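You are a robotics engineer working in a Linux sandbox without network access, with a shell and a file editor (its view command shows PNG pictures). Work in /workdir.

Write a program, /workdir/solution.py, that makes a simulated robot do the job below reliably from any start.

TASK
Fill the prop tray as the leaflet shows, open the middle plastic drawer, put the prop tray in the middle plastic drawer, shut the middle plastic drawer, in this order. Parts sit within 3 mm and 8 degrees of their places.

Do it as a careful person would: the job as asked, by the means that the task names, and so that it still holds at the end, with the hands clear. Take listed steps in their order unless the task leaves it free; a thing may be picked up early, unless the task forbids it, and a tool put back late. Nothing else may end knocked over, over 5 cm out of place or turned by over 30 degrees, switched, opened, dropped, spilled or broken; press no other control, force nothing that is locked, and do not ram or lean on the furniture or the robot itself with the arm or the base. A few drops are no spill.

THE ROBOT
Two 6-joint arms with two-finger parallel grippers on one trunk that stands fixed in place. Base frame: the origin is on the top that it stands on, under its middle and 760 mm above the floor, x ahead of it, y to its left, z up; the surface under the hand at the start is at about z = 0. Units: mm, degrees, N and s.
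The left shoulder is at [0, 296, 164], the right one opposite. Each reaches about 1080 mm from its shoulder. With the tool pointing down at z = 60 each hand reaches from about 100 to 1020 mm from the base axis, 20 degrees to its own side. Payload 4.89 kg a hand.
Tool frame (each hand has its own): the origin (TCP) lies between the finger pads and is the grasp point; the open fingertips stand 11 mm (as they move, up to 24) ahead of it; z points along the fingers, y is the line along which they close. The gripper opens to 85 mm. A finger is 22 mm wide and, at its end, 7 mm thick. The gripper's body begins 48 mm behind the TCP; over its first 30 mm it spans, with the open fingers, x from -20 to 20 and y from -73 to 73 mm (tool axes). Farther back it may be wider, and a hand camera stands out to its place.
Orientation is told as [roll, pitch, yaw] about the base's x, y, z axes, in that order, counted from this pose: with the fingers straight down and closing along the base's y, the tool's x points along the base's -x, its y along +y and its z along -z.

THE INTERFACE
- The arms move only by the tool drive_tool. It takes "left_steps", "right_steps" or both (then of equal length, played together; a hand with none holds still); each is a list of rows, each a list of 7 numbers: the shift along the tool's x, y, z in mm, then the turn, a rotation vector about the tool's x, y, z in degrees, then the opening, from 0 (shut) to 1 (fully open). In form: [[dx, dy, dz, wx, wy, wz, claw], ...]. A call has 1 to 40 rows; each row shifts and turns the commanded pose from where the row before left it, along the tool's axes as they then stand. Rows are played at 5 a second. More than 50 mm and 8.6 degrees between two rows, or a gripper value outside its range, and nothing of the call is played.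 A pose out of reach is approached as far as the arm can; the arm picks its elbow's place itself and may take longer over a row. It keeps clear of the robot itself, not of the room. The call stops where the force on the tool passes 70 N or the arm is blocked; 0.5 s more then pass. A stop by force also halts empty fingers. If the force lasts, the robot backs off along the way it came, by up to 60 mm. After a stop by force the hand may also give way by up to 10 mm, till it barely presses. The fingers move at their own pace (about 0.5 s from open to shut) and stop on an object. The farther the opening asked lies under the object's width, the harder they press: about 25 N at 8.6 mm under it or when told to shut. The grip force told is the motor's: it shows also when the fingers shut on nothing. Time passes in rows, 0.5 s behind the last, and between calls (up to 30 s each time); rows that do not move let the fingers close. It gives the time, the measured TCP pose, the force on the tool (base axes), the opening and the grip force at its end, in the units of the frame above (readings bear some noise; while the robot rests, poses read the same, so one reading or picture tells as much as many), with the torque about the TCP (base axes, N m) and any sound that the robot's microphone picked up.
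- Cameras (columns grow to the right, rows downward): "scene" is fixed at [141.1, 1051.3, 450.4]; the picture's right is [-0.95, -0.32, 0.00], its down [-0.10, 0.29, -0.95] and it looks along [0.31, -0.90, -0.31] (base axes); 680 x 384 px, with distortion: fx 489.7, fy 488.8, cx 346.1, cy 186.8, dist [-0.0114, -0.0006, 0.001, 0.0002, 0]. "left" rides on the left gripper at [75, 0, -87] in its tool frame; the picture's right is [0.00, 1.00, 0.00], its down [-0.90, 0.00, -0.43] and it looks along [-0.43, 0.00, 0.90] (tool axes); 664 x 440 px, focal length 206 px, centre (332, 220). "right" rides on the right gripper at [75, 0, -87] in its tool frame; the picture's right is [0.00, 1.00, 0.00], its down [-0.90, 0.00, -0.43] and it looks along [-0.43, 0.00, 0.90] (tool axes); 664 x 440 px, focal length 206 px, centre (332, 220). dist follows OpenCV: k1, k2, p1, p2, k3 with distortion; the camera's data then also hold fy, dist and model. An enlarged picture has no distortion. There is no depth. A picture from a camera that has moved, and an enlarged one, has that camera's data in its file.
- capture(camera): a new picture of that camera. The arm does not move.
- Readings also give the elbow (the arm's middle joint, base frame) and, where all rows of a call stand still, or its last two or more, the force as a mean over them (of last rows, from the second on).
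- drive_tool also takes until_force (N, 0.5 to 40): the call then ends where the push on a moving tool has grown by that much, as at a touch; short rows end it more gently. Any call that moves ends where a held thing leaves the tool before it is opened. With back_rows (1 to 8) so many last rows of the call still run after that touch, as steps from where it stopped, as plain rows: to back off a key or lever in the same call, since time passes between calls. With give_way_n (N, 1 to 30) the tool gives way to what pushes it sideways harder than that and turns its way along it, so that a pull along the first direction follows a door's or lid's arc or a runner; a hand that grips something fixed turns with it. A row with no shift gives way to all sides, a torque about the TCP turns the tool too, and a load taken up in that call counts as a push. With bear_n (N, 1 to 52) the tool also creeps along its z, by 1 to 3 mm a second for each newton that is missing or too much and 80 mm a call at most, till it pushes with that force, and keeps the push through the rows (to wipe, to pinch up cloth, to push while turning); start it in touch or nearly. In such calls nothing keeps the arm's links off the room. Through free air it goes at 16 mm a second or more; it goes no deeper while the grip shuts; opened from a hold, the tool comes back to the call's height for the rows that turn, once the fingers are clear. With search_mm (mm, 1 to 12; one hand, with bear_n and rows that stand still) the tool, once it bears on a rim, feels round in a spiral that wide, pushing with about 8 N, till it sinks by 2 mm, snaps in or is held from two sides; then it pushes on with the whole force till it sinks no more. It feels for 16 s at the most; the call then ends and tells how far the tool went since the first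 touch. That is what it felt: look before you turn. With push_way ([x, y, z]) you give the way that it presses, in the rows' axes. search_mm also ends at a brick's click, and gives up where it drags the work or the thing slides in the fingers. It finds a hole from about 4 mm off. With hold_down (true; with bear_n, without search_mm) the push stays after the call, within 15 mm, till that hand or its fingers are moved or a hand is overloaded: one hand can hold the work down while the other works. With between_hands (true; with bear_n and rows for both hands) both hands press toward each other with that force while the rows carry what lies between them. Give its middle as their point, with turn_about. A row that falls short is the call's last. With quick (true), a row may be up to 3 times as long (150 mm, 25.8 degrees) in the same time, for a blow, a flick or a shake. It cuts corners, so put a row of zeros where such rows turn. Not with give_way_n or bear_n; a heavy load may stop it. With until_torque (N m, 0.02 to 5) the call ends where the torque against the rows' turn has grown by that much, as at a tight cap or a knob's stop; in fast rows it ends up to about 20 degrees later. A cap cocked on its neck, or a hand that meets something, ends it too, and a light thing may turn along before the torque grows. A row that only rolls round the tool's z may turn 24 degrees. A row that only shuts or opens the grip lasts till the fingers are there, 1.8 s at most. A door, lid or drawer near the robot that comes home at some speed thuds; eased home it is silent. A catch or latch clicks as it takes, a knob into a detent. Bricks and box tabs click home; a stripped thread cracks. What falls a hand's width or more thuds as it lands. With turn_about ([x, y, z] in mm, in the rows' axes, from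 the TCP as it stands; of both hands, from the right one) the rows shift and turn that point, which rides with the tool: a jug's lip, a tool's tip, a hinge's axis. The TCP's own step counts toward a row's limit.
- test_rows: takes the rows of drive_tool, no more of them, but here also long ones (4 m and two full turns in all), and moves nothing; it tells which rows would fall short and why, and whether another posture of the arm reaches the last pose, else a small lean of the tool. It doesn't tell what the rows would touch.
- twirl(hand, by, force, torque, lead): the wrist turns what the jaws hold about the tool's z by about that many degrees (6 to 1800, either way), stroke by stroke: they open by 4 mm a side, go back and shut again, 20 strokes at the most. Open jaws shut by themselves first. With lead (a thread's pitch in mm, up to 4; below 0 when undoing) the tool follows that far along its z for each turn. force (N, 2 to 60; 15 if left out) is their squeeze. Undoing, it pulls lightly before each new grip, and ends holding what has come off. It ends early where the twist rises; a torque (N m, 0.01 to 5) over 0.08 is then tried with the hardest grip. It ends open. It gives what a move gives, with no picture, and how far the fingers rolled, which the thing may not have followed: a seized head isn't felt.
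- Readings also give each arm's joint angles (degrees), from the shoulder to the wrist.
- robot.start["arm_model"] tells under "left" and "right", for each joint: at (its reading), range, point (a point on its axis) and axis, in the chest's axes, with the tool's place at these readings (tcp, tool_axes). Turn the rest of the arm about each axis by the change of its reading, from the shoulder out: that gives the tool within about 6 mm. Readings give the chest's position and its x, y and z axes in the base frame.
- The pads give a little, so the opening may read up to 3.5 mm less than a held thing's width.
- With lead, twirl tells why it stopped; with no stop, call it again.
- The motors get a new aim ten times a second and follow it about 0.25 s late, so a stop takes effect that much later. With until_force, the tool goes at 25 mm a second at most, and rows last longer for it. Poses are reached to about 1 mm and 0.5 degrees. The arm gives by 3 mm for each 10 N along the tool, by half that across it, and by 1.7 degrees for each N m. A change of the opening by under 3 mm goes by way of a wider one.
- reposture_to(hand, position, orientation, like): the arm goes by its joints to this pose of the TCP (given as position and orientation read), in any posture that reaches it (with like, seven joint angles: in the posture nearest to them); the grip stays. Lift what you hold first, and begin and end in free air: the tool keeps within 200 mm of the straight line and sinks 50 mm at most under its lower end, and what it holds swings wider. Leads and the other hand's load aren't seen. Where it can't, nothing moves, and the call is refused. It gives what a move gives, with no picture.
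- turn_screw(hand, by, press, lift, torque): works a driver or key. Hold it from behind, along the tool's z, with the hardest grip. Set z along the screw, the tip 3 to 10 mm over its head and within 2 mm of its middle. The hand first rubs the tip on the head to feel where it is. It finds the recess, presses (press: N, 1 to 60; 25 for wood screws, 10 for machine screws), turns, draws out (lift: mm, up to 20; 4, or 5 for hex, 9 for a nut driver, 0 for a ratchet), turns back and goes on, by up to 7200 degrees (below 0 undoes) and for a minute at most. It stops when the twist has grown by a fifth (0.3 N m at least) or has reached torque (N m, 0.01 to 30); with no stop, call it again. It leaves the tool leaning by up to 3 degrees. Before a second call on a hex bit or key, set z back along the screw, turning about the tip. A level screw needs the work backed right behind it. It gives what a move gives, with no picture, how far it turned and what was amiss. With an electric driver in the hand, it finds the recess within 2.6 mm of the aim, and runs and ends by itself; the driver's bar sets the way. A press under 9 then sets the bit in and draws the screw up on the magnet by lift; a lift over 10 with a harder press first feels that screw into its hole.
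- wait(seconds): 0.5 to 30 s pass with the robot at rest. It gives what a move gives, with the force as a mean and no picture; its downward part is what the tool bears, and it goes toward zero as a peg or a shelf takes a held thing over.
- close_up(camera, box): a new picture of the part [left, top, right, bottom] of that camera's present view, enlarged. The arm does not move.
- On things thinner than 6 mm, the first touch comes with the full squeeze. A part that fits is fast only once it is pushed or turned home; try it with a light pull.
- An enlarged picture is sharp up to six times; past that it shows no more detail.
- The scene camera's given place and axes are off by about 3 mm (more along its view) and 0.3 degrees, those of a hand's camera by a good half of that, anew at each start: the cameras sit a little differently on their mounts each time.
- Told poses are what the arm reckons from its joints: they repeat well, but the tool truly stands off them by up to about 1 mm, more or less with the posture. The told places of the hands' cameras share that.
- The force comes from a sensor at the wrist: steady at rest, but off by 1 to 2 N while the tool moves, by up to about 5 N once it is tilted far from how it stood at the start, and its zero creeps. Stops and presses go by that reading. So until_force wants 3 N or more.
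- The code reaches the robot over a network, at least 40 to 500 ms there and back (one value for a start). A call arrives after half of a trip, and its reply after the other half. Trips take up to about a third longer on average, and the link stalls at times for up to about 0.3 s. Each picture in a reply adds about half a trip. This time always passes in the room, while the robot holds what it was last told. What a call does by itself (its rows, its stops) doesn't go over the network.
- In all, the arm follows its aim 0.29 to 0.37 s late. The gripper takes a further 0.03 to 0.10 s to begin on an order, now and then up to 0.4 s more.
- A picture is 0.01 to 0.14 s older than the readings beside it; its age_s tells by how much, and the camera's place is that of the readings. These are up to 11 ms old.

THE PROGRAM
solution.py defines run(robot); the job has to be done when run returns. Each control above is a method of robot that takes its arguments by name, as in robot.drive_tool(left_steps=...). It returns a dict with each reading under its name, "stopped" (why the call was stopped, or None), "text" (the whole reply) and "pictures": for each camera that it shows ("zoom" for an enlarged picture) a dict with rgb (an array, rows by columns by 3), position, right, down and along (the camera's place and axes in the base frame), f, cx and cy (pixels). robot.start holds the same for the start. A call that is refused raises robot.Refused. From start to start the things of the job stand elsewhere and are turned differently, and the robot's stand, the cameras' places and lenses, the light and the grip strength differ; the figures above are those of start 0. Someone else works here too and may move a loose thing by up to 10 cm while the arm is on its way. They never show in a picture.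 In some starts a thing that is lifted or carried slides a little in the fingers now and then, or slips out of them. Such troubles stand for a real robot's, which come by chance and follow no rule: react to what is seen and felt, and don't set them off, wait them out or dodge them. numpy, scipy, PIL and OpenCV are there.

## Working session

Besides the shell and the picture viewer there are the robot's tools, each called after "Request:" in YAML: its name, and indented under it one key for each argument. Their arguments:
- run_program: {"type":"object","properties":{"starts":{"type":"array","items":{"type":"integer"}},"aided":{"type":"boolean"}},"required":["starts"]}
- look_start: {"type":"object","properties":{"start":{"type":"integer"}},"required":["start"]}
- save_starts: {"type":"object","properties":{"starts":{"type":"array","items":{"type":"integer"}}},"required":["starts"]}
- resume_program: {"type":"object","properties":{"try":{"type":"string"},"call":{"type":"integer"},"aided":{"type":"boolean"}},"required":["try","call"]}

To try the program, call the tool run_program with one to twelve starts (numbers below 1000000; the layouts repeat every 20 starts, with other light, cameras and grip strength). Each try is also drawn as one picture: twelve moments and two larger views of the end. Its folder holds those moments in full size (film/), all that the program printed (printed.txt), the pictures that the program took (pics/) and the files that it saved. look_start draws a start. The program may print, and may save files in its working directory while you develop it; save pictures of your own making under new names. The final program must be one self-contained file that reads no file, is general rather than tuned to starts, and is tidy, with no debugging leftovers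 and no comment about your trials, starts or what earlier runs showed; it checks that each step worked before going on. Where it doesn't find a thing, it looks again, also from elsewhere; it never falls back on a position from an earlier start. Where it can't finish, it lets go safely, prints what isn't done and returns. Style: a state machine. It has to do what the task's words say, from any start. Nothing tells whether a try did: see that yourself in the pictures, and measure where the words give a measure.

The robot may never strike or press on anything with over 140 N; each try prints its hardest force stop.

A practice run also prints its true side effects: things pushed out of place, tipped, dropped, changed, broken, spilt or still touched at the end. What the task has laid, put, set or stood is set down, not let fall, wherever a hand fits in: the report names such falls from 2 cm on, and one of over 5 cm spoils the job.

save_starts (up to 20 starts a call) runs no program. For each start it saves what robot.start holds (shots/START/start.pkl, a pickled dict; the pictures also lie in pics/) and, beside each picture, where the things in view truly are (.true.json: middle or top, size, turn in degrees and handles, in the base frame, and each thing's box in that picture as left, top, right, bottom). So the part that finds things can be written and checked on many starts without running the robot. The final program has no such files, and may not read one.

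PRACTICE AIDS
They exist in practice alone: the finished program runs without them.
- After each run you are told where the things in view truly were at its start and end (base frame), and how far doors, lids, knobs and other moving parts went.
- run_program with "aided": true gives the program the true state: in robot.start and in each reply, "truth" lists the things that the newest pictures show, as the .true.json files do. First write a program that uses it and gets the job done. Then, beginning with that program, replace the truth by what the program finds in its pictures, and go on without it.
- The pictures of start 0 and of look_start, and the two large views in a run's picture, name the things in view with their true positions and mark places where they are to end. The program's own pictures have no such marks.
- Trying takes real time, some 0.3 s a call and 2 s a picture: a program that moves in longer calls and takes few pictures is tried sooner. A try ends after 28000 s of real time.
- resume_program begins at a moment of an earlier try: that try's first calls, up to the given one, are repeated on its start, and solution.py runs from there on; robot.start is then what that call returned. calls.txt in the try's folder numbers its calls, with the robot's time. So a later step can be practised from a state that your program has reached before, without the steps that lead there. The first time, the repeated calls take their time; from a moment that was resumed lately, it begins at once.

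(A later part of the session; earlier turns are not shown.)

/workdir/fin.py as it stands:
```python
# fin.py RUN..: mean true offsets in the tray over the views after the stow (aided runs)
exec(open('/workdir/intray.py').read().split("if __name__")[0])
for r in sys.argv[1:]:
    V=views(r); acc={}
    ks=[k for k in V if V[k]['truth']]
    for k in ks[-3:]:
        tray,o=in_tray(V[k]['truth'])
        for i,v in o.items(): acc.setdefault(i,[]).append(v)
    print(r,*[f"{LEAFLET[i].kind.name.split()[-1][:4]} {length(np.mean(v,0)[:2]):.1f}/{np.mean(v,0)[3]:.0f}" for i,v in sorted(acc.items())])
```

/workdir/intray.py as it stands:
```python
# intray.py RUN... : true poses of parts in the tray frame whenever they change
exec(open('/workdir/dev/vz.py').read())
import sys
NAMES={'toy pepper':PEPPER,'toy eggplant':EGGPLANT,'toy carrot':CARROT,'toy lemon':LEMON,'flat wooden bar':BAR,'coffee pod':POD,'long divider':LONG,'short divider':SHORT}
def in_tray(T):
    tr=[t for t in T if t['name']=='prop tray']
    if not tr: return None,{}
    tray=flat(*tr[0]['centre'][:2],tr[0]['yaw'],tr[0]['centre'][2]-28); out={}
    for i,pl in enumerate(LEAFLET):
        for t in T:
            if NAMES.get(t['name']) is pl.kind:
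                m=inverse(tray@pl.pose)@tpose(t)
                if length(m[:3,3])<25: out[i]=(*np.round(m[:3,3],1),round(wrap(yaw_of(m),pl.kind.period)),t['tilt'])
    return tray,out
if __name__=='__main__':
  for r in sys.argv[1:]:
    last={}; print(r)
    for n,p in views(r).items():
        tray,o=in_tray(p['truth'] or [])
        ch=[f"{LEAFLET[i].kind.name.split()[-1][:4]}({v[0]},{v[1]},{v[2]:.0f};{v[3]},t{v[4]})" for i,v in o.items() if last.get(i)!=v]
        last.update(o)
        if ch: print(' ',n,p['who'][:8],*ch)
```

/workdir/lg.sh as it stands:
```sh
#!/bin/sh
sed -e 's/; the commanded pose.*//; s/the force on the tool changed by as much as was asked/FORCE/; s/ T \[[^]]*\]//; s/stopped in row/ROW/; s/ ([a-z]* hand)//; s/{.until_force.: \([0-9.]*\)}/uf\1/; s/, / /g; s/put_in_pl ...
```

Request:
run_program:
  starts: [78,79,80,81,82,83]
  aided: true

```text
start 78: the program ran to its end; ended at 719 s after 334 calls; force stops 0; side effects: none; picture: runs/053_start78/film.png
truly, at the start (base frame, mm): prop tray middle [291.0, 43.0, 28.0], turned 162.0 degrees; long divider middle [463.0, 77.0, 22.0], turned -88.0 degrees; long divider middle [508.0, 78.0, 22.0], turned -88.0 degrees; short divider middle [553.0, 80.0, 22.0], turned -88.0 degrees; toy carrot middle [350.0, -237.0, 20.0], turned -166.0 degrees; toy eggplant middle [242.0, -142.0, 16.0], turned -37.0 degrees; toy pepper middle [587.0, -242.0, 22.0], turned -90.0 degrees; toy lemon middle [333.0, -425.0, 25.0], turned -75.0 degrees; flat wooden bar middle [724.0, 12.0, 8.0], turned -2.0 degrees; coffee pod middle [466.0, -393.0, 22.0], turned -166.0 degrees; toy carrot middle [527.0, 243.0, 20.0], turned 96.0 degrees; toy eggplant middle [306.0, 319.0, 16.0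], turned 155.0 degrees; toy lemon middle [377.0, 411.0, 25.0], turned 16.0 degrees; coffee pod middle [414.0, 331.0, 22.0], turned -154.0 degrees; middle plastic drawer middle [795.0, -506.0, 136.0], slid to 0.0 (shut 0.0, open 210.0); middle plastic drawer inside top [768.0, -466.0, 122.0], turned -146.0 degrees
truly, at the end (base frame, mm): prop tray middle [767.0, -465.0, 150.0], turned -146.0 degrees; long divider middle [786.0, -419.0, 136.0], turned 33.0 degrees; long divider middle [817.0, -467.0, 136.0], turned 33.0 degrees; toy carrot middle [769.0, -393.0, 146.0], turned -145.0 degrees; toy eggplant middle [801.0, -442.0, 142.0], turned -147.0 degrees; toy pepper middle [834.0, -489.0, 149.0], turned -147.0 degrees; toy lemon middle [333.0, -425.0, 25.0], turned -75.0 degrees; coffee pod middle [466.0, -393.0, 22.0], turned -166.0 degrees; toy carrot middle [527.0, 243.0, 20.0], turned 96.0 degrees; toy eggplant middle [306.0, 319.0, 16.0], turned 155.0 degrees; toy lemon middle [684.0, -454.0, 152.0], turned 33.0 degrees; coffee pod middle [745.0, -547.0, 149.0], turned 142.0 degrees; middle plastic drawer middle [796.0, -507.0, 136.0], slid to -0.0 (shut 0.0, open 210.0); middle plastic drawer inside top [769.0, -467.0, 122.0], turned -146.0 degrees; marker cap middle [454.0, -313.0, 10.0], turned -124.0 degrees; marker middle [481.0, -272.0, 9.0], turned -124.0 degrees
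truly, parts that move: middle plastic drawer slides from 0 (shut) to 210 (open) mm: 0 at the start, 0 to 205.2 on the way, -0 at the end
STOW: TEST DROP tray 46 mm 4 deg
The job is done.

start 79: the program ran to its end; ended at 981 s after 414 calls; force stops 0; side effects: none; picture: runs/053_start79/film.png
truly, at the start (base frame, mm): prop tray middle [313.0, -57.0, 28.0], turned -5.0 degrees; long divider middle [478.0, 26.0, 22.0], turned -93.0 degrees; long divider middle [523.0, 23.0, 22.0], turned -93.0 degrees; short divider middle [568.0, 20.0, 22.0], turned -93.0 degrees; toy carrot middle [428.0, -470.0, 20.0], turned -2.0 degrees; toy eggplant middle [304.0, -347.0, 16.0], turned -23.0 degrees; toy pepper middle [659.0, -359.0, 22.0], turned -139.0 degrees; toy lemon middle [319.0, -483.0, 25.0], turned 102.0 degrees; flat wooden bar middle [708.0, 66.0, 8.0], turned -112.0 degrees; coffee pod middle [587.0, -232.0, 22.0], turned 86.0 degrees; toy carrot middle [424.0, 256.0, 20.0], turned 64.0 degrees; toy eggplant middle [458.0, 141.0, 16.0], turned 167.0 degrees; toy lemon middle [343.0, 131.0, 25.0], turned -87.0 degrees; coffee pod middle [248.0, 116.0, 22.0], turned -10.0 degrees; middle plastic drawer middle [795.0, -528.0, 136.0], slid to 0.0 (shut 0.0, open 210.0); middle plastic drawer inside top [766.0, -491.0, 122.0], turned -142.0 degrees
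truly, at the end (base frame, mm): prop tray middle [766.0, -490.0, 150.0], turned -142.0 degrees; long divider middle [781.0, -442.0, 136.0], turned 38.0 degrees; long divider middle [816.0, -487.0, 136.0], turned -142.0 degrees; short divider middle [698.0, -508.0, 136.0], turned 38.0 degrees; toy carrot middle [428.0, -470.0, 20.0], turned -2.0 degrees; toy eggplant middle [304.0, -347.0, 16.0], turned -23.0 degrees; toy pepper middle [833.0, -509.0, 149.0], turned -142.0 degrees; toy lemon middle [319.0, -483.0, 25.0], turned 102.0 degrees; flat wooden bar middle [718.0, -529.0, 134.0], turned 39.0 degrees; coffee pod middle [751.0, -576.0, 149.0], turned 0.0 degrees; toy carrot middle [762.0, -420.0, 146.0], turned -143.0 degrees; toy eggplant middle [798.0, -465.0, 142.0], turned -142.0 degrees; toy lemon middle [681.0, -485.0, 152.0], turned -142.0 degrees; coffee pod middle [248.0, 116.0, 22.0], turned -10.0 degrees; middle plastic drawer middle [796.0, -530.0, 136.0], slid to -0.0 (shut 0.0, open 210.0); middle plastic drawer inside top [766.0, -492.0, 122.0], turned -142.0 degrees
truly, parts that move: middle plastic drawer slides from 0 (shut) to 210 (open) mm: 0 at the start, 0 to 204.7 on the way, -0 at the end
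PLACE: stopped in row 5 (right hand): the held thing left the tool
STOW: TEST DROP tray 58 mm 5 deg
The job is done.

start 80: the program ran to its end; ended at 696 s after 342 calls; force stops 0; side effects: none; picture: runs/053_start80/film.png
truly, at the start (base frame, mm): prop tray middle [292.0, 22.0, 28.0], turned 170.0 degrees; long divider middle [484.0, 82.0, 22.0], turned -101.0 degrees; long divider middle [528.0, 73.0, 22.0], turned -101.0 degrees; short divider middle [573.0, 64.0, 22.0], turned -101.0 degrees; toy carrot middle [343.0, -284.0, 20.0], turned -3.0 degrees; toy eggplant middle [344.0, -191.0, 16.0], turned 114.0 degrees; toy pepper middle [609.0, -140.0, 22.0], turned -140.0 degrees; toy lemon middle [269.0, -372.0, 25.0], turned -7.0 degrees; flat wooden bar middle [591.0, -305.0, 8.0], turned -85.0 degrees; coffee pod middle [404.0, -492.0, 22.0], turned 163.0 degrees; toy carrot middle [283.0, 416.0, 20.0], turned -27.0 degrees; toy eggplant middle [247.0, 270.0, 16.0], turned 145.0 degrees; toy lemon middle [358.0, 247.0, 25.0], turned 162.0 degrees; coffee pod middle [423.0, 375.0, 22.0], turned -47.0 degrees; middle plastic drawer middle [730.0, -578.0, 136.0], slid to 0.0 (shut 0.0, open 210.0); middle plastic drawer inside top [709.0, -535.0, 122.0], turned -154.0 degrees
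truly, at the end (base frame, mm): prop tray middle [708.0, -535.0, 150.0], turned -154.0 degrees; long divider middle [732.0, -492.0, 136.0], turned 26.0 degrees; long divider middle [757.0, -543.0, 136.0], turned 26.0 degrees; toy carrot middle [718.0, -464.0, 146.0], turned -152.0 degrees; toy eggplant middle [745.0, -516.0, 142.0], turned -153.0 degrees; toy pepper middle [769.0, -570.0, 149.0], turned -154.0 degrees; toy lemon middle [269.0, -372.0, 25.0], turned -7.0 degrees; flat wooden bar middle [651.0, -566.0, 134.0], turned 26.0 degrees; coffee pod middle [404.0, -492.0, 22.0], turned 163.0 degrees; toy carrot middle [283.0, 416.0, 20.0], turned -27.0 degrees; toy eggplant middle [247.0, 270.0, 16.0], turned 145.0 degrees; toy lemon middle [624.0, -513.0, 152.0], turned -153.0 degrees; middle plastic drawer middle [730.0, -580.0, 136.0], slid to -0.0 (shut 0.0, open 210.0); middle plastic drawer inside top [709.0, -537.0, 122.0], turned -154.0 degrees; marker cap middle [454.0, -313.0, 10.0], turned -124.0 degrees; prop leaflet middle [629.0, 394.0, 133.0], turned -86.0 degrees
truly, parts that move: middle plastic drawer slides from 0 (shut) to 210 (open) mm: 0 at the start, 0 to 203.6 on the way, -0 at the end; top plastic drawer slides from 0 (shut) to 210 (open) mm: 0 at the start, 0 to 0 on the way, 0 at the end
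STOW: TEST DROP tray 77 mm 10 deg
The job is done.

start 81: the program ran to its end; ended at 710 s after 362 calls; force stops 0; side effects: none; picture: runs/053_start81/film.png
truly, at the start (base frame, mm): prop tray middle [268.0, -95.0, 28.0], turned -82.0 degrees; long divider middle [429.0, -43.0, 22.0], turned -89.0 degrees; long divider middle [474.0, -43.0, 22.0], turned -89.0 degrees; short divider middle [519.0, -42.0, 22.0], turned -89.0 degrees; toy carrot middle [269.0, -419.0, 20.0], turned -13.0 degrees; toy eggplant middle [317.0, -262.0, 16.0], turned 171.0 degrees; toy pepper middle [569.0, -396.0, 22.0], turned -123.0 degrees; toy lemon middle [253.0, -513.0, 25.0], turned 116.0 degrees; flat wooden bar middle [545.0, -282.0, 8.0], turned -92.0 degrees; coffee pod middle [473.0, -625.0, 22.0], turned 22.0 degrees; toy carrot middle [400.0, 117.0, 20.0], turned -159.0 degrees; toy eggplant middle [397.0, 241.0, 16.0], turned -52.0 degrees; toy lemon middle [293.0, 241.0, 25.0], turned 95.0 degrees; coffee pod middle [283.0, 83.0, 22.0], turned -30.0 degrees; middle plastic drawer middle [732.0, -601.0, 136.0], slid to 0.0 (shut 0.0, open 210.0); top plastic drawer middle [732.0, -601.0, 216.0], slid to 0.0 (shut 0.0, open 210.0)
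truly, at the end (base frame, mm): prop tray middle [695.0, -573.0, 150.0], turned -126.0 degrees; long divider middle [741.0, -557.0, 136.0], turned -126.0 degrees; toy carrot middle [269.0, -419.0, 20.0], turned -13.0 degrees; toy eggplant middle [317.0, -262.0, 16.0], turned 171.0 degrees; toy pepper middle [768.0, -575.0, 150.0], turned -130.0 degrees; toy lemon middle [253.0, -513.0, 25.0], turned 116.0 degrees; flat wooden bar middle [657.0, -623.0, 134.0], turned -126.0 degrees; coffee pod middle [473.0, -625.0, 22.0], turned 22.0 degrees; toy carrot middle [672.0, -505.0, 146.0], turned -123.0 degrees; toy eggplant middle [719.0, -537.0, 142.0], turned -121.0 degrees; toy lemon middle [612.0, -590.0, 152.0], turned 54.0 degrees; coffee pod middle [705.0, -658.0, 149.0], turned -114.0 degrees; middle plastic drawer middle [734.0, -603.0, 136.0], slid to -0.0 (shut 0.0, open 210.0); marker cap middle [403.0, -413.0, 10.0], turned -124.0 degrees; marker middle [431.0, -372.0, 9.0], turned -124.0 degrees; prop leaflet middle [617.0, 278.0, 133.0], turned -102.0 degrees
truly, parts that move: middle plastic drawer slides from 0 (shut) to 210 (open) mm: 0 at the start, 0 to 204.1 on the way, -0 at the end; top plastic drawer slides from 0 (shut) to 210 (open) mm: 0 at the start, 0 to 0.2 on the way, 0.2 at the end; teal mailer left front ear turns from 90 (shut) to 0 (open) degrees: -0 at the start, -0 to -0 on the way, -0 at the end
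STOW: TEST DROP tray 63 mm 6 deg
The job is done.

start 82: the program ran to its end; ended at 448 s after 229 calls; force stops 0; side effects: none; picture: runs/053_start82/film.png
truly, at the start (base frame, mm): prop tray middle [187.0, 19.0, 28.0], turned -80.0 degrees; long divider middle [368.0, 54.0, 22.0], turned -75.0 degrees; long divider middle [412.0, 65.0, 22.0], turned -75.0 degrees; short divider middle [455.0, 77.0, 22.0], turned -75.0 degrees; toy carrot middle [256.0, -271.0, 20.0], turned -48.0 degrees; toy eggplant middle [210.0, -177.0, 16.0], turned -4.0 degrees; toy pepper middle [532.0, -287.0, 22.0], turned -82.0 degrees; toy lemon middle [346.0, -481.0, 25.0], turned -105.0 degrees; flat wooden bar middle [563.0, 71.0, 8.0], turned -108.0 degrees; coffee pod middle [252.0, -418.0, 22.0], turned 70.0 degrees; toy carrot middle [294.0, 235.0, 20.0], turned -105.0 degrees; toy eggplant middle [160.0, 238.0, 16.0], turned -45.0 degrees; toy lemon middle [240.0, 417.0, 25.0], turned 20.0 degrees; coffee pod middle [405.0, 296.0, 22.0], turned -125.0 degrees; middle plastic drawer middle [674.0, -430.0, 136.0], slid to 0.0 (shut 0.0, open 210.0); middle plastic drawer inside top [639.0, -398.0, 122.0], turned -131.0 degrees
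truly, at the end (base frame, mm): prop tray middle [184.0, 14.0, 28.0], turned -80.0 degrees; long divider middle [148.0, 50.0, 14.0], turned -80.0 degrees; long divider middle [204.0, 60.0, 14.0], turned -80.0 degrees; short divider middle [167.0, -53.0, 14.0], turned -80.0 degrees; toy carrot middle [256.0, -271.0, 20.0], turned -48.0 degrees; toy eggplant middle [175.0, 55.0, 20.0], turned -81.0 degrees; toy pepper middle [233.0, 64.0, 26.0], turned -80.0 degrees; toy lemon middle [346.0, -481.0, 25.0], turned -105.0 degrees; flat wooden bar middle [563.0, 71.0, 8.0], turned -108.0 degrees; coffee pod middle [252.0, -418.0, 22.0], turned 70.0 degrees; toy carrot middle [294.0, 235.0, 20.0], turned -105.0 degrees; toy eggplant middle [160.0, 238.0, 16.0], turned -45.0 degrees; toy lemon middle [240.0, 417.0, 25.0], turned 20.0 degrees; coffee pod middle [405.0, 296.0, 22.0], turned -125.0 degrees; middle plastic drawer middle [674.0, -430.0, 136.0], slid to 0.0 (shut 0.0, open 210.0); top plastic drawer middle [674.0, -430.0, 216.0], slid to 0.0 (shut 0.0, open 210.0)
truly, parts that move: middle plastic drawer slides from 0 (shut) to 210 (open) mm: 0 at the start, 0 to 0 on the way, 0 at the end; top plastic drawer slides from 0 (shut) to 210 (open) mm: 0 at the start, 0 to 0 on the way, 0 at the end
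PLACE: stopped in row 5 (right hand): the force on the tool changed by as much as was asked
SET_ASIDE: no free spot for the carrot
SET_ASIDE: no free spot for the carrot
SET_ASIDE: no free spot for the carrot
SET_ASIDE: no free spot for the carrot
SET_ASIDE: no free spot for the carrot
SET_ASIDE: no free spot for the carrot
SET_ASIDE: no free spot for the carrot
SET_ASIDE: no free spot for the carrot
SET_ASIDE: no free spot for the carrot
SET_ASIDE: no free spot for the carrot
SET_ASIDE: no free spot for the carrot
SET_ASIDE: no free spot for the carrot
SET_ASIDE: no free spot for the carrot
SET_ASIDE: no free spot for the carrot
SET_ASIDE: no free spot for the carrot
SET_ASIDE: no free spot for the carrot
SET_ASIDE: no free spot for the carrot
SET_ASIDE: no free spot for the carrot
SET_ASIDE: no free spot for the carrot
SET_ASIDE: no free spot for the carrot
SET_ASIDE: no free spot for the carrot
SET_ASIDE: no free spot for the carrot
SET_ASIDE: no free spot for the carrot
SET_ASIDE: no free spot for the carrot
SET_ASIDE: no free spot for the carrot
SET_ASIDE: no free spot for the carrot
SET_ASIDE: no free spot for the carrot
SET_ASIDE: no free spot for the carrot
SET_ASIDE: no free spot for the carrot
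SET_ASIDE: no free spot for the carrot
SET_ASIDE: no free spot for the carrot
SET_ASIDE: no free spot for the carrot
SET_ASIDE: no free spot for the carrot
SET_ASIDE: no free spot for the carrot
SET_ASIDE: no free spot for the carrot
Not done: the carrot is not in its place; the wooden bar is not in its place; the coffee pod is not in its place; the lemon is not in its place; the tray is not in the drawer

start 83: the program ran to its end; ended at 828 s after 361 calls; force stops 0; side effects: none; picture: runs/053_start83/film.png
truly, at the start (base frame, mm): prop tray middle [290.0, -40.0, 28.0], turned -172.0 degrees; long divider middle [476.0, 4.0, 22.0], turned -92.0 degrees; long divider middle [521.0, 3.0, 22.0], turned -92.0 degrees; short divider middle [566.0, 1.0, 22.0], turned -92.0 degrees; toy carrot middle [287.0, -344.0, 20.0], turned -53.0 degrees; toy eggplant middle [254.0, -237.0, 16.0], turned -161.0 degrees; toy pepper middle [346.0, -478.0, 22.0], turned 112.0 degrees; toy lemon middle [485.0, -510.0, 25.0], turned 107.0 degrees; flat wooden bar middle [390.0, -192.0, 8.0], turned 115.0 degrees; coffee pod middle [609.0, -223.0, 22.0], turned 42.0 degrees; toy carrot middle [443.0, 194.0, 20.0], turned 25.0 degrees; toy eggplant middle [312.0, 186.0, 16.0], turned -134.0 degrees; toy lemon middle [385.0, 394.0, 25.0], turned -149.0 degrees; coffee pod middle [436.0, 283.0, 22.0], turned 87.0 degrees; middle plastic drawer middle [765.0, -529.0, 136.0], slid to 0.0 (shut 0.0, open 210.0); middle plastic drawer inside top [725.0, -504.0, 122.0], turned -123.0 degrees
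truly, at the end (base frame, mm): prop tray middle [724.0, -503.0, 150.0], turned -123.0 degrees; long divider middle [771.0, -483.0, 136.0], turned -123.0 degrees; toy carrot middle [287.0, -344.0, 20.0], turned -53.0 degrees; toy eggplant middle [254.0, -237.0, 16.0], turned -161.0 degrees; toy pepper middle [796.0, -498.0, 149.0], turned -122.0 degrees; toy lemon middle [485.0, -510.0, 25.0], turned 107.0 degrees; flat wooden bar middle [690.0, -556.0, 134.0], turned -121.0 degrees; coffee pod middle [609.0, -223.0, 22.0], turned 42.0 degrees; toy carrot middle [697.0, -438.0, 146.0], turned -123.0 degrees; toy eggplant middle [745.0, -469.0, 142.0], turned -123.0 degrees; toy lemon middle [642.0, -527.0, 152.0], turned -122.0 degrees; coffee pod middle [739.0, -587.0, 149.0], turned 10.0 degrees; middle plastic drawer middle [766.0, -530.0, 136.0], slid to -0.0 (shut 0.0, open 210.0); marker cap middle [453.0, -363.0, 10.0], turned -124.0 degrees; marker middle [481.0, -322.0, 9.0], turned -124.0 degrees; prop leaflet middle [640.0, 338.0, 133.0], turned -87.0 degrees
truly, parts that move: middle plastic drawer slides from 0 (shut) to 210 (open) mm: 0 at the start, 0 to 204.1 on the way, -0 at the end
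STOW: TEST DROP tray 47 mm 9 deg
STOW: stopped in row 13 (right hand): the held thing left the tool
The job is done.
```

```bash
cd /workdir && ls runs | tail -12 && python3 fin.py 053_start78 053_start79 053_start80 053_start81 053_start83; ./lg.sh 053_start82 200 | grep -v '^     off' | head -120
```

```text
049_start60
049_start67
049_start72
050_start72
051_start72
052_start44
053_start78
053_start79
053_start80
053_start81
053_start82
053_start83
053_start78 divi 0.8/-1 divi 1.1/-1 divi 0.2/-1 eggp 0.3/-1 pepp 1.3/-1 carr 1.4/1 bar 1.8/-1 pod 1.7/0 lemo 2.4/-1
053_start79 divi 0.4/0 divi 0.4/0 divi 1.3/0 eggp 0.4/0 pepp 1.4/0 carr 1.1/-1 bar 2.2/1 pod 1.2/0 lemo 1.3/0
053_start80 divi 0.5/0 divi 0.5/0 divi 0.9/0 eggp 1.1/1 pepp 1.6/0 carr 1.8/2 bar 3.1/0 pod 0.3/0 lemo 2.0/1
053_start81 divi 1.5/0 divi 0.9/0 divi 1.2/0 eggp 2.5/5 pepp 2.6/-4 carr 1.0/3 bar 1.5/0 pod 1.2/0 lemo 1.4/0
053_start83 divi 1.3/0 divi 0.2/0 divi 1.0/1 eggp 1.3/0 pepp 2.4/1 carr 1.3/0 bar 1.1/2 pod 1.8/0 lemo 1.9/1
   state SURVEY
#1 4.0 experiment/survey/park/travel l n16  [379.7 429.6 399.7] [0.0 0.0 0.0] F [0.8 -0.1 -0.3] gap 85.1 0.0 
#2 6.6 experiment/survey/park/travel r n9  [400.3 -379.3 400.1] [0.0 -0.1 0.0] F [-0.2 -0.1 -0.5] gap 85.1 0.1 
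#3 9.2 experiment/survey/bring/travel l n9  [340.4 240.1 400.1] [0.0 0.0 0.0] F [0.2 0.2 0.0] gap 85.1 0.0 
#4 pic experiment/survey/_calibrate ('prop tray' [187.0 19.0 28.0] -80.0 0) ('long divider' [368.0 54.0 22.0] -75.0 0) ('long divider' [412.0 65.0 22.0] -75.0 0) ('short divider' [455.0 77.0 22.0] -75
   mount left [-1.61  1.88  2.69  0.77]
#5 pic experiment/survey
#6 12.1 experiment/survey/bring/travel l n9  [559.8 215.3 400.1] [0.0 0.0 0.0] F [-0.4 0.4 -0.4] gap 85.1 0.0 
#7 pic experiment/survey
#8 15.2 experiment/survey/bring/park/travel l n11  [379.6 429.6 400.1] [0.0 0.0 0.0] F [0.1 0.3 0.2] gap 85.1 0.0 
#9 17.4 experiment/survey/bring/travel r n7  [339.6 -240.0 399.2] [-0.1 -0.1 0.0] F [0.5 0.5 0.6] gap 85.1 0.0 
#10 pic experiment/survey/_calibrate
   mount right [-0.37 -0.56  1.    1.  ]
#11 pic experiment/survey
#12 20.3 experiment/survey/bring/travel r n9  [560.2 -215.4 399.6] [0.0 0.0 0.0] F [-0.9 0.1 -0.1] gap 85.1 0.0 
#13 pic experiment/survey
#14 24.4 iment/survey/look_down_front/hover/bring_camera/bring/travel r n9  [599.5 -365.0 375.4] [0.2 0.0 -41.5] F [-0.7 1.1 0.4] gap 85.1 0.0 
#15 pic experiment/survey/look_down_front
#16 32.9 experiment/survey/hover/bring_camera/bring/travel r n16  [487.1 64.4 299.7] [-0.2 0.1 0.1] F [-0.1 0.4 0.1] gap 85.1 0.1 
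#17 pic experiment/survey
   state INSPECT
   state PICK
   grasp long divider right 6 True 23 [411.  64.  22.] [-0.  0. 20.]
#18 38.4 experiment/pick/bring/travel r n17  [411.4 64.0 99.9] [0.1 0.2 104.8] F [-0.2 0.3 0.7] gap 85.1 0.0 
#19 pic experiment/pick/sight
   sight [ 1.48 -0.35  0.08  0.98]
#20 40.1 experiment/pick r n4  [411.3 64.9 90.6] [0.1 0.2 104.8] F [-1.3 0.4 0.5] gap 22.8 0.0 
#21 42.9 experiment/pick/feel_to r n10 uf5.0 [411.9 65.3 42.6] [0.1 0.2 104.8] F [-0.2 1.0 0.6] gap 22.8 0.1 
#22 44.3 experiment/pick/grip r n2  [411.8 65.3 42.6] [0.1 0.2 104.8] F [-0.5 1.0 0.7] gap 2.9 22.1 
#23 45.4 experiment/pick r n2  [412.0 65.0 54.2] [0.1 0.2 104.8] F [-0.4 1.2 -0.5] gap 2.9 22.2 
#24 47.0 experiment/pick r n4  [411.5 65.5 110.2] [0.1 0.2 104.8] F [-0.3 0.3 -0.5] gap 2.9 21.9 
   state PLACE
#25 49.8 experiment/put r n10  [179.0 61.9 159.7] [-0.2 -0.2 100.4] F [0.2 0.5 -0.4] gap 2.9 21.8 
#26 pic experiment/put/locate_tray ('long divider' [179.0 62.0 139.0] -80.0 0)
   tray [-1.27  0.09 -0.1   1.    0.93]
#27 51.8 experiment/put r n5  [208.2 63.9 96.6] [-0.1 -0.1 100.4] F [-1.0 0.5 0.2] gap 2.9 22.0 
#28 pic experiment/put/tool_in_part ('long divider' [208.0 64.0 76.0] -80.0 0)
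   held long divider [ 0.01 -0.16  0.   -0.   -0.    0.06  1.    0.37]
#29 53.4 experiment/put/slot_in/come_down/feel_to r n3 uf5.0 [208.3 65.1 82.9] [0.0 -3.2 100.5] F [-0.9 0.6 0.7] gap 2.9 22.2 
#30 54.8 experiment/put/slot_in/come_down/feel_to r n3 uf5.0 [208.5 64.5 71.2] [0.0 -3.2 100.4] F [-0.4 0.5 0.8] gap 2.9 21.8 
#31 55.9 experiment/put/slot_in/feel_to r n2 uf10 [208.6 64.6 62.0] [-0.1 -3.2 100.4] F [-0.3 0.1 0.8] gap 2.9 21.7 
#32 57.7 experiment/put/slot_in r n5 uf4 [208.5 64.2 53.1] [0.0 -3.2 100.4] F [-0.2 0.1 0.3] gap 2.9 22.3 
#33 58.9 experiment/put/slot_in r n2  [208.9 63.4 52.9] [0.0 -3.2 100.4] F [0.1 0.7 0.6] gap 2.9 22.3 
#34 60.1 experiment/put/slot_in r n2  [208.5 62.3 52.1] [0.0 -3.2 100.4] F [-0.1 0.6 0.5] gap 2.9 22.1 
#35 62.1 experiment/put/slot_in/feel_to r n5 uf5 [208.7 61.5 46.2] [0.3 -3.2 100.1] F [0.1 0.5 0.1] gap 2.9 21.6 
#36 65.3 experiment/put/slot_in r n12 uf6 [208.2 64.2 34.4] [0.1 0.2 100.1] F [-0.6 -1.1 5.4] gap 2.9 21.9 
   depth -0.2 0
#37 67.3 experiment/put/slot_in/let_go/grip r n2  [208.2 64.3 34.4] [0.1 0.2 100.1] F [-0.2 0.3 0.3] gap 12.7 0.1 
#38 69.7 experiment/put/slot_in/let_go r n8  [208.0 64.1 82.7] [0.1 0.2 100.1] F [-0.1 0.8 -0.3] gap 12.7 0.2 
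   state INSPECT
#39 71.3 experiment/inspect/go_over_tray/bring/grip r n2  [208.1 64.1 82.7] [0.1 0.2 100.1] F [-0.1 0.7 -0.2] gap 85.1 0.2 
#40 73.3 experiment/inspect/go_over_tray/bring/travel r n6  [179.0 63.7 160.1] [0.1 0.1 100.1] F [0.0 0.4 -0.6] gap 85.1 0.1 
#41 pic experiment/inspect/locate_tray ('prop tray' [187.0 18.0 28.0] -80.0 0) ('long divider' [208.0 64.0 14.0] -80.0 0)
   tray [ 0.71 -0.14 -0.13  1.    1.  ]
   sits long divider [-0.04 -0.53 -0.16  1.  ]
   state PICK
   grasp long divider right 4 True 23 [368.  52.  22.] [-0.  0. 20.]
#42 76.6 experiment/pick/bring/travel r n9  [368.3 52.1 99.3] [0.1 0.0 104.7] F [-0.8 0.5 -0.3] gap 85.1 0.1 
#43 pic experiment/pick/sight
   sight [ 1.54 -0.43  0.07  0.98]
#44 78.4 experiment/pick r n4  [368.0 54.2 89.8] [0.0 0.0 104.7] F [-0.5 0.4 0.8] gap 23.2 0.0 
#45 81.2 experiment/pick/feel_to r n10 uf5.0 [367.8 54.0 42.3] [0.1 0.0 104.7] F [-0.3 0.5 0.3] gap 23.2 0.1 
#46 82.7 experiment/pick/grip r n2  [367.8 54.0 42.5] [0.0 0.0 104.7] F [-0.1 0.6 0.4] gap 2.9 22.2 
#47 83.9 experiment/pick r n2  [367.8 54.2 53.7] [0.0 0.0 104.7] F [-0.3 0.5 -0.1] gap 2.9 21.5 
#48 85.5 experiment/pick r n4  [367.4 53.9 109.7] [0.1 0.0 104.7] F [-0.1 0.9 -0.5] gap 2.9 22.0 
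   state PLACE
#49 88.1 experiment/put r n9  [179.3 62.3 160.1] [0.1 0.2 100.2] F [-0.1 1.0 -0.1] gap 2.9 22.7 
#50 pic experiment/put/locate_tray ('long divider' [179.0 61.0 129.0] -80.0 0) ('short divider' [455.0 76.0 22.0] -75.0 0)
   tray [0.23 0.11 0.02 1.   0.93]
#51 90.0 experiment/put r n5  [151.3 52.8 96.3] [0.2 -0.2 100.2] F [-0.1 1.1 0.0] gap 2.9 22.0 
#52 pic experiment/put/tool_in_part ('long divider' [151.0 52.0 65.0] -80.0 0)
   held long divider [-1.4   0.11  0.   -0.    0.   -0.11  1.    0.37]
#53 91.7 experiment/put/slot_in/come_down/feel_to r n3 uf5.0 [151.0 54.0 83.3] [-0.1 -3.3 100.3] F [-0.6 0.6 0.4] gap 2.9 22.4 
#54 93.0 experiment/put/slot_in/come_down/feel_to r n3 uf5.0 [151.1 54.4 71.1] [-0.1 -3.4 100.3] F [-0.1 0.2 0.6] gap 2.9 22.0 
#55 94.2 experiment/put/slot_in/feel_to r n2 uf10 [151.1 54.4 62.5] [-0.1 -3.3 100.3] F [-0.1 0.9 0.4] gap 2.9 22.1 
#56 95.6 experiment/put/slot_in r n5 uf4 [151.3 54.7 59.3] [-0.1 -3.4 100.3] F [0.1 0.3 0.5] gap 2.9 21.6 ROW 4: FORCE
#57 96.6 experiment/put/slot_in/feel_to r n1 uf10 [150.1 54.4 62.9] [0.2 -2.9 100.3] F [0.6 0.3 -0.6] gap 2.9 21.7 
#58 98.4 experiment/put/slot_in r n5 uf4 [149.8 55.4 53.2] [0.3 -2.8 100.3] F [0.3 0.0 0.3] gap 2.9 21.8 
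#59 99.6 experiment/put/slot_in r n2  [150.1 54.1 53.0] [0.3 -2.9 100.3] F [0.5 1.1 0.3] gap 2.9 21.4 
#60 100.7 experiment/put/slot_in r n2  [149.9 51.9 52.3] [0.0 -3.2 100.3] F [-0.4 1.8 0.0] gap 2.9 21.8 
#61 102.6 experiment/put/slot_in/feel_to r n5 uf5 [150.1 52.0 48.6] [0.0 -3.2 100.3] F [-0.1 0.7 -0.1] gap 2.9 22.0 ROW 5: FORCE
PLACE: ROW 5: FORCE
   state RECOVER
#62 105.5 experiment/recover r n11  [151.1 47.9 110.3] [0.0 -3.2 100.3] F [-0.3 0.5 -0.9] gap 2.9 22.6 
   state SET_ASIDE
#63 109.2 experiment/set_aside/travel r n14  [489.3 -151.1 105.3] [0.0 -0.1 104.5] F [-0.3 1.1 -0.1] gap 2.9 22.2 
#64 111.8 experiment/set_aside/come_down/feel_to r n9 uf5.0 [489.9 -150.0 60.3] [0.0 -0.1 104.5] F [-0.6 0.9 0.4] gap 2.9 22.0 
#65 116.2 experiment/set_aside/set_down r n29 uf3 [490.2 -149.8 41.3] [0.0 -0.1 104.5] F [-0.6 0.6 1.4] gap 2.9 21.7 ROW 19: FORCE
#66 117.2 experiment/set_aside/set_down r n1  [490.0 -150.0 42.3] [0.1 -0.1 104.5] F [-0.3 0.9 0.3] gap 2.9 22.1 
   set [ 0.12 -0.07 15.8 ]
#67 118.6 experiment/set_aside/set_down/let_go/grip r n2  [490.0 -150.0 42.3] [0.1 -0.1 104.5] F [0.0 0.5 0.2] gap 12.0 0.1 
#68 121.0 experiment/set_aside/set_down/let_go r n8  [490.0 -149.9 92.0] [0.0 -0.1 104.5] F [-0.4 0.5 -0.6] gap 12.0 0.1 
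   state PICK
   grasp long divider right 1 True 23 [ 490. -150.   10.] [-0.  0. 20.]
#69 123.5 experiment/pick/bring/grip r n2  [489.9 -149.9 91.8] [0.1 -0.1 104.5] F [-0.4 0.5 -0.7] gap 84.7 0.0 
#70 125.0 experiment/pick/bring/travel r n4  [490.0 -149.9 99.8] [0.1 -0.1 105.0] F [-0.2 0.7 -0.7] gap 84.7 0.1 
#71 pic experiment/pick/sight ('prop tray' [185.0 17.0 28.0] -80.0 0) ('long divider' [490.0 -150.0 10.0] -76.0 0) ('long divider' [205.0 63.0 14.0] -80.0 0)
   sight [-0.1   0.71 -0.33  0.98]
#72 126.8 experiment/pick r n4  [489.1 -150.0 89.8] [0.1 -0.1 105.0] F [-0.1 0.6 0.6] gap 22.8 0.0 
#73 129.9 experiment/pick/feel_to r n12 uf5.0 [489.6 -150.1 30.4] [0.1 -0.1 104.5] F [-0.2 0.9 0.8] gap 22.8 0.2 
#74 131.5 experiment/pick/grip r n2  [489.5 -150.1 30.3] [0.1 -0.1 104.5] F [-0.1 0.5 0.5] gap 2.9 21.8 
#75 132.9 experiment/pick r n3  [489.4 -150.0 41.9] [0.1 -0.1 104.4] F [-0.4 0.7 -0.4] gap 2.9 22.1 
#76 134.7 experiment/pick r n5  [489.0 -150.1 109.8] [0.1 -0.1 104.5] F [0.2 0.6 -0.9] gap 2.9 21.9 
   state PLACE
#77 138.1 experiment/put r n13  [179.1 62.3 159.3] [-0.2 0.0 100.6] F [0.3 0.7 -0.2] gap 2.9 22.1 
#78 pic experiment/put/locate_tray ('long divider' [179.0 61.0 139.0] -79.0 0)
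   tray [-0.   -2.79  0.17  1.    0.94]
#79 140.0 experiment/put r n5  [148.5 51.7 96.1] [-0.2 0.0 100.6] F [-0.6 0.6 0.4] gap 2.9 22.3 
#80 pic experiment/put/tool_in_part ('long divider' [148.0 51.0 76.0] -79.0 0)
   held long divider [-0.17 -0.05  0.   -0.   -0.    0.04  1.    0.37]
#81 141.6 experiment/put/slot_in/come_down/feel_to r n3 uf5.0 [148.4 53.1 82.8] [-0.1 -3.3 100.6] F [-0.4 0.6 0.1] gap 2.9 21.9 
#82 143.0 experiment/put/slot_in/come_down/feel_to r n3 uf5.0 [148.3 53.1 70.8] [-0.1 -3.3 100.6] F [0.0 0.2 -0.1] gap 2.9 22.0 
#83 144.2 experiment/put/slot_in/feel_to r n2 uf10 [148.9 53.4 61.5] [-0.1 -3.3 100.6] F [-0.4 0.8 -0.1] gap 2.9 22.1 
#84 146.0 experiment/put/slot_in r n5 uf4 [149.0 53.7 53.0] [-0.1 -3.3 100.6] F [-0.4 0.4 -0.2] gap 2.9 21.4 
#85 147.1 experiment/put/slot_in r n2  [149.5 52.0 52.6] [0.2 -3.3 100.3] F [-0.3 1.0 -0.8] gap 2.9 21.6 
#86 148.3 experiment/put/slot_in r n2  [149.6 50.5 51.4] [0.2 -3.3 100.3] F [-0.5 1.4 -0.2] gap 2.9 21.6 
#87 150.1 experiment/put/slot_in/feel_to r n5 uf5 [149.3 50.8 45.6] [0.2 -3.3 100.3] F [0.0 1.1 0.4] gap 2.9 21.5 
#88 153.3 experiment/put/slot_in r n12 uf6 [148.7 52.0 34.2] [0.1 -0.2 100.4] F [0.0 -0.4 5.2] gap 2.9 22.0 
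   depth -0.1 0
#89 155.1 experiment/put/slot_in/let_go/grip r n2  [148.6 52.0 34.2] [0.1 -0.2 100.4] F [0.1 0.5 -0.2] gap 12.7 0.0 
```

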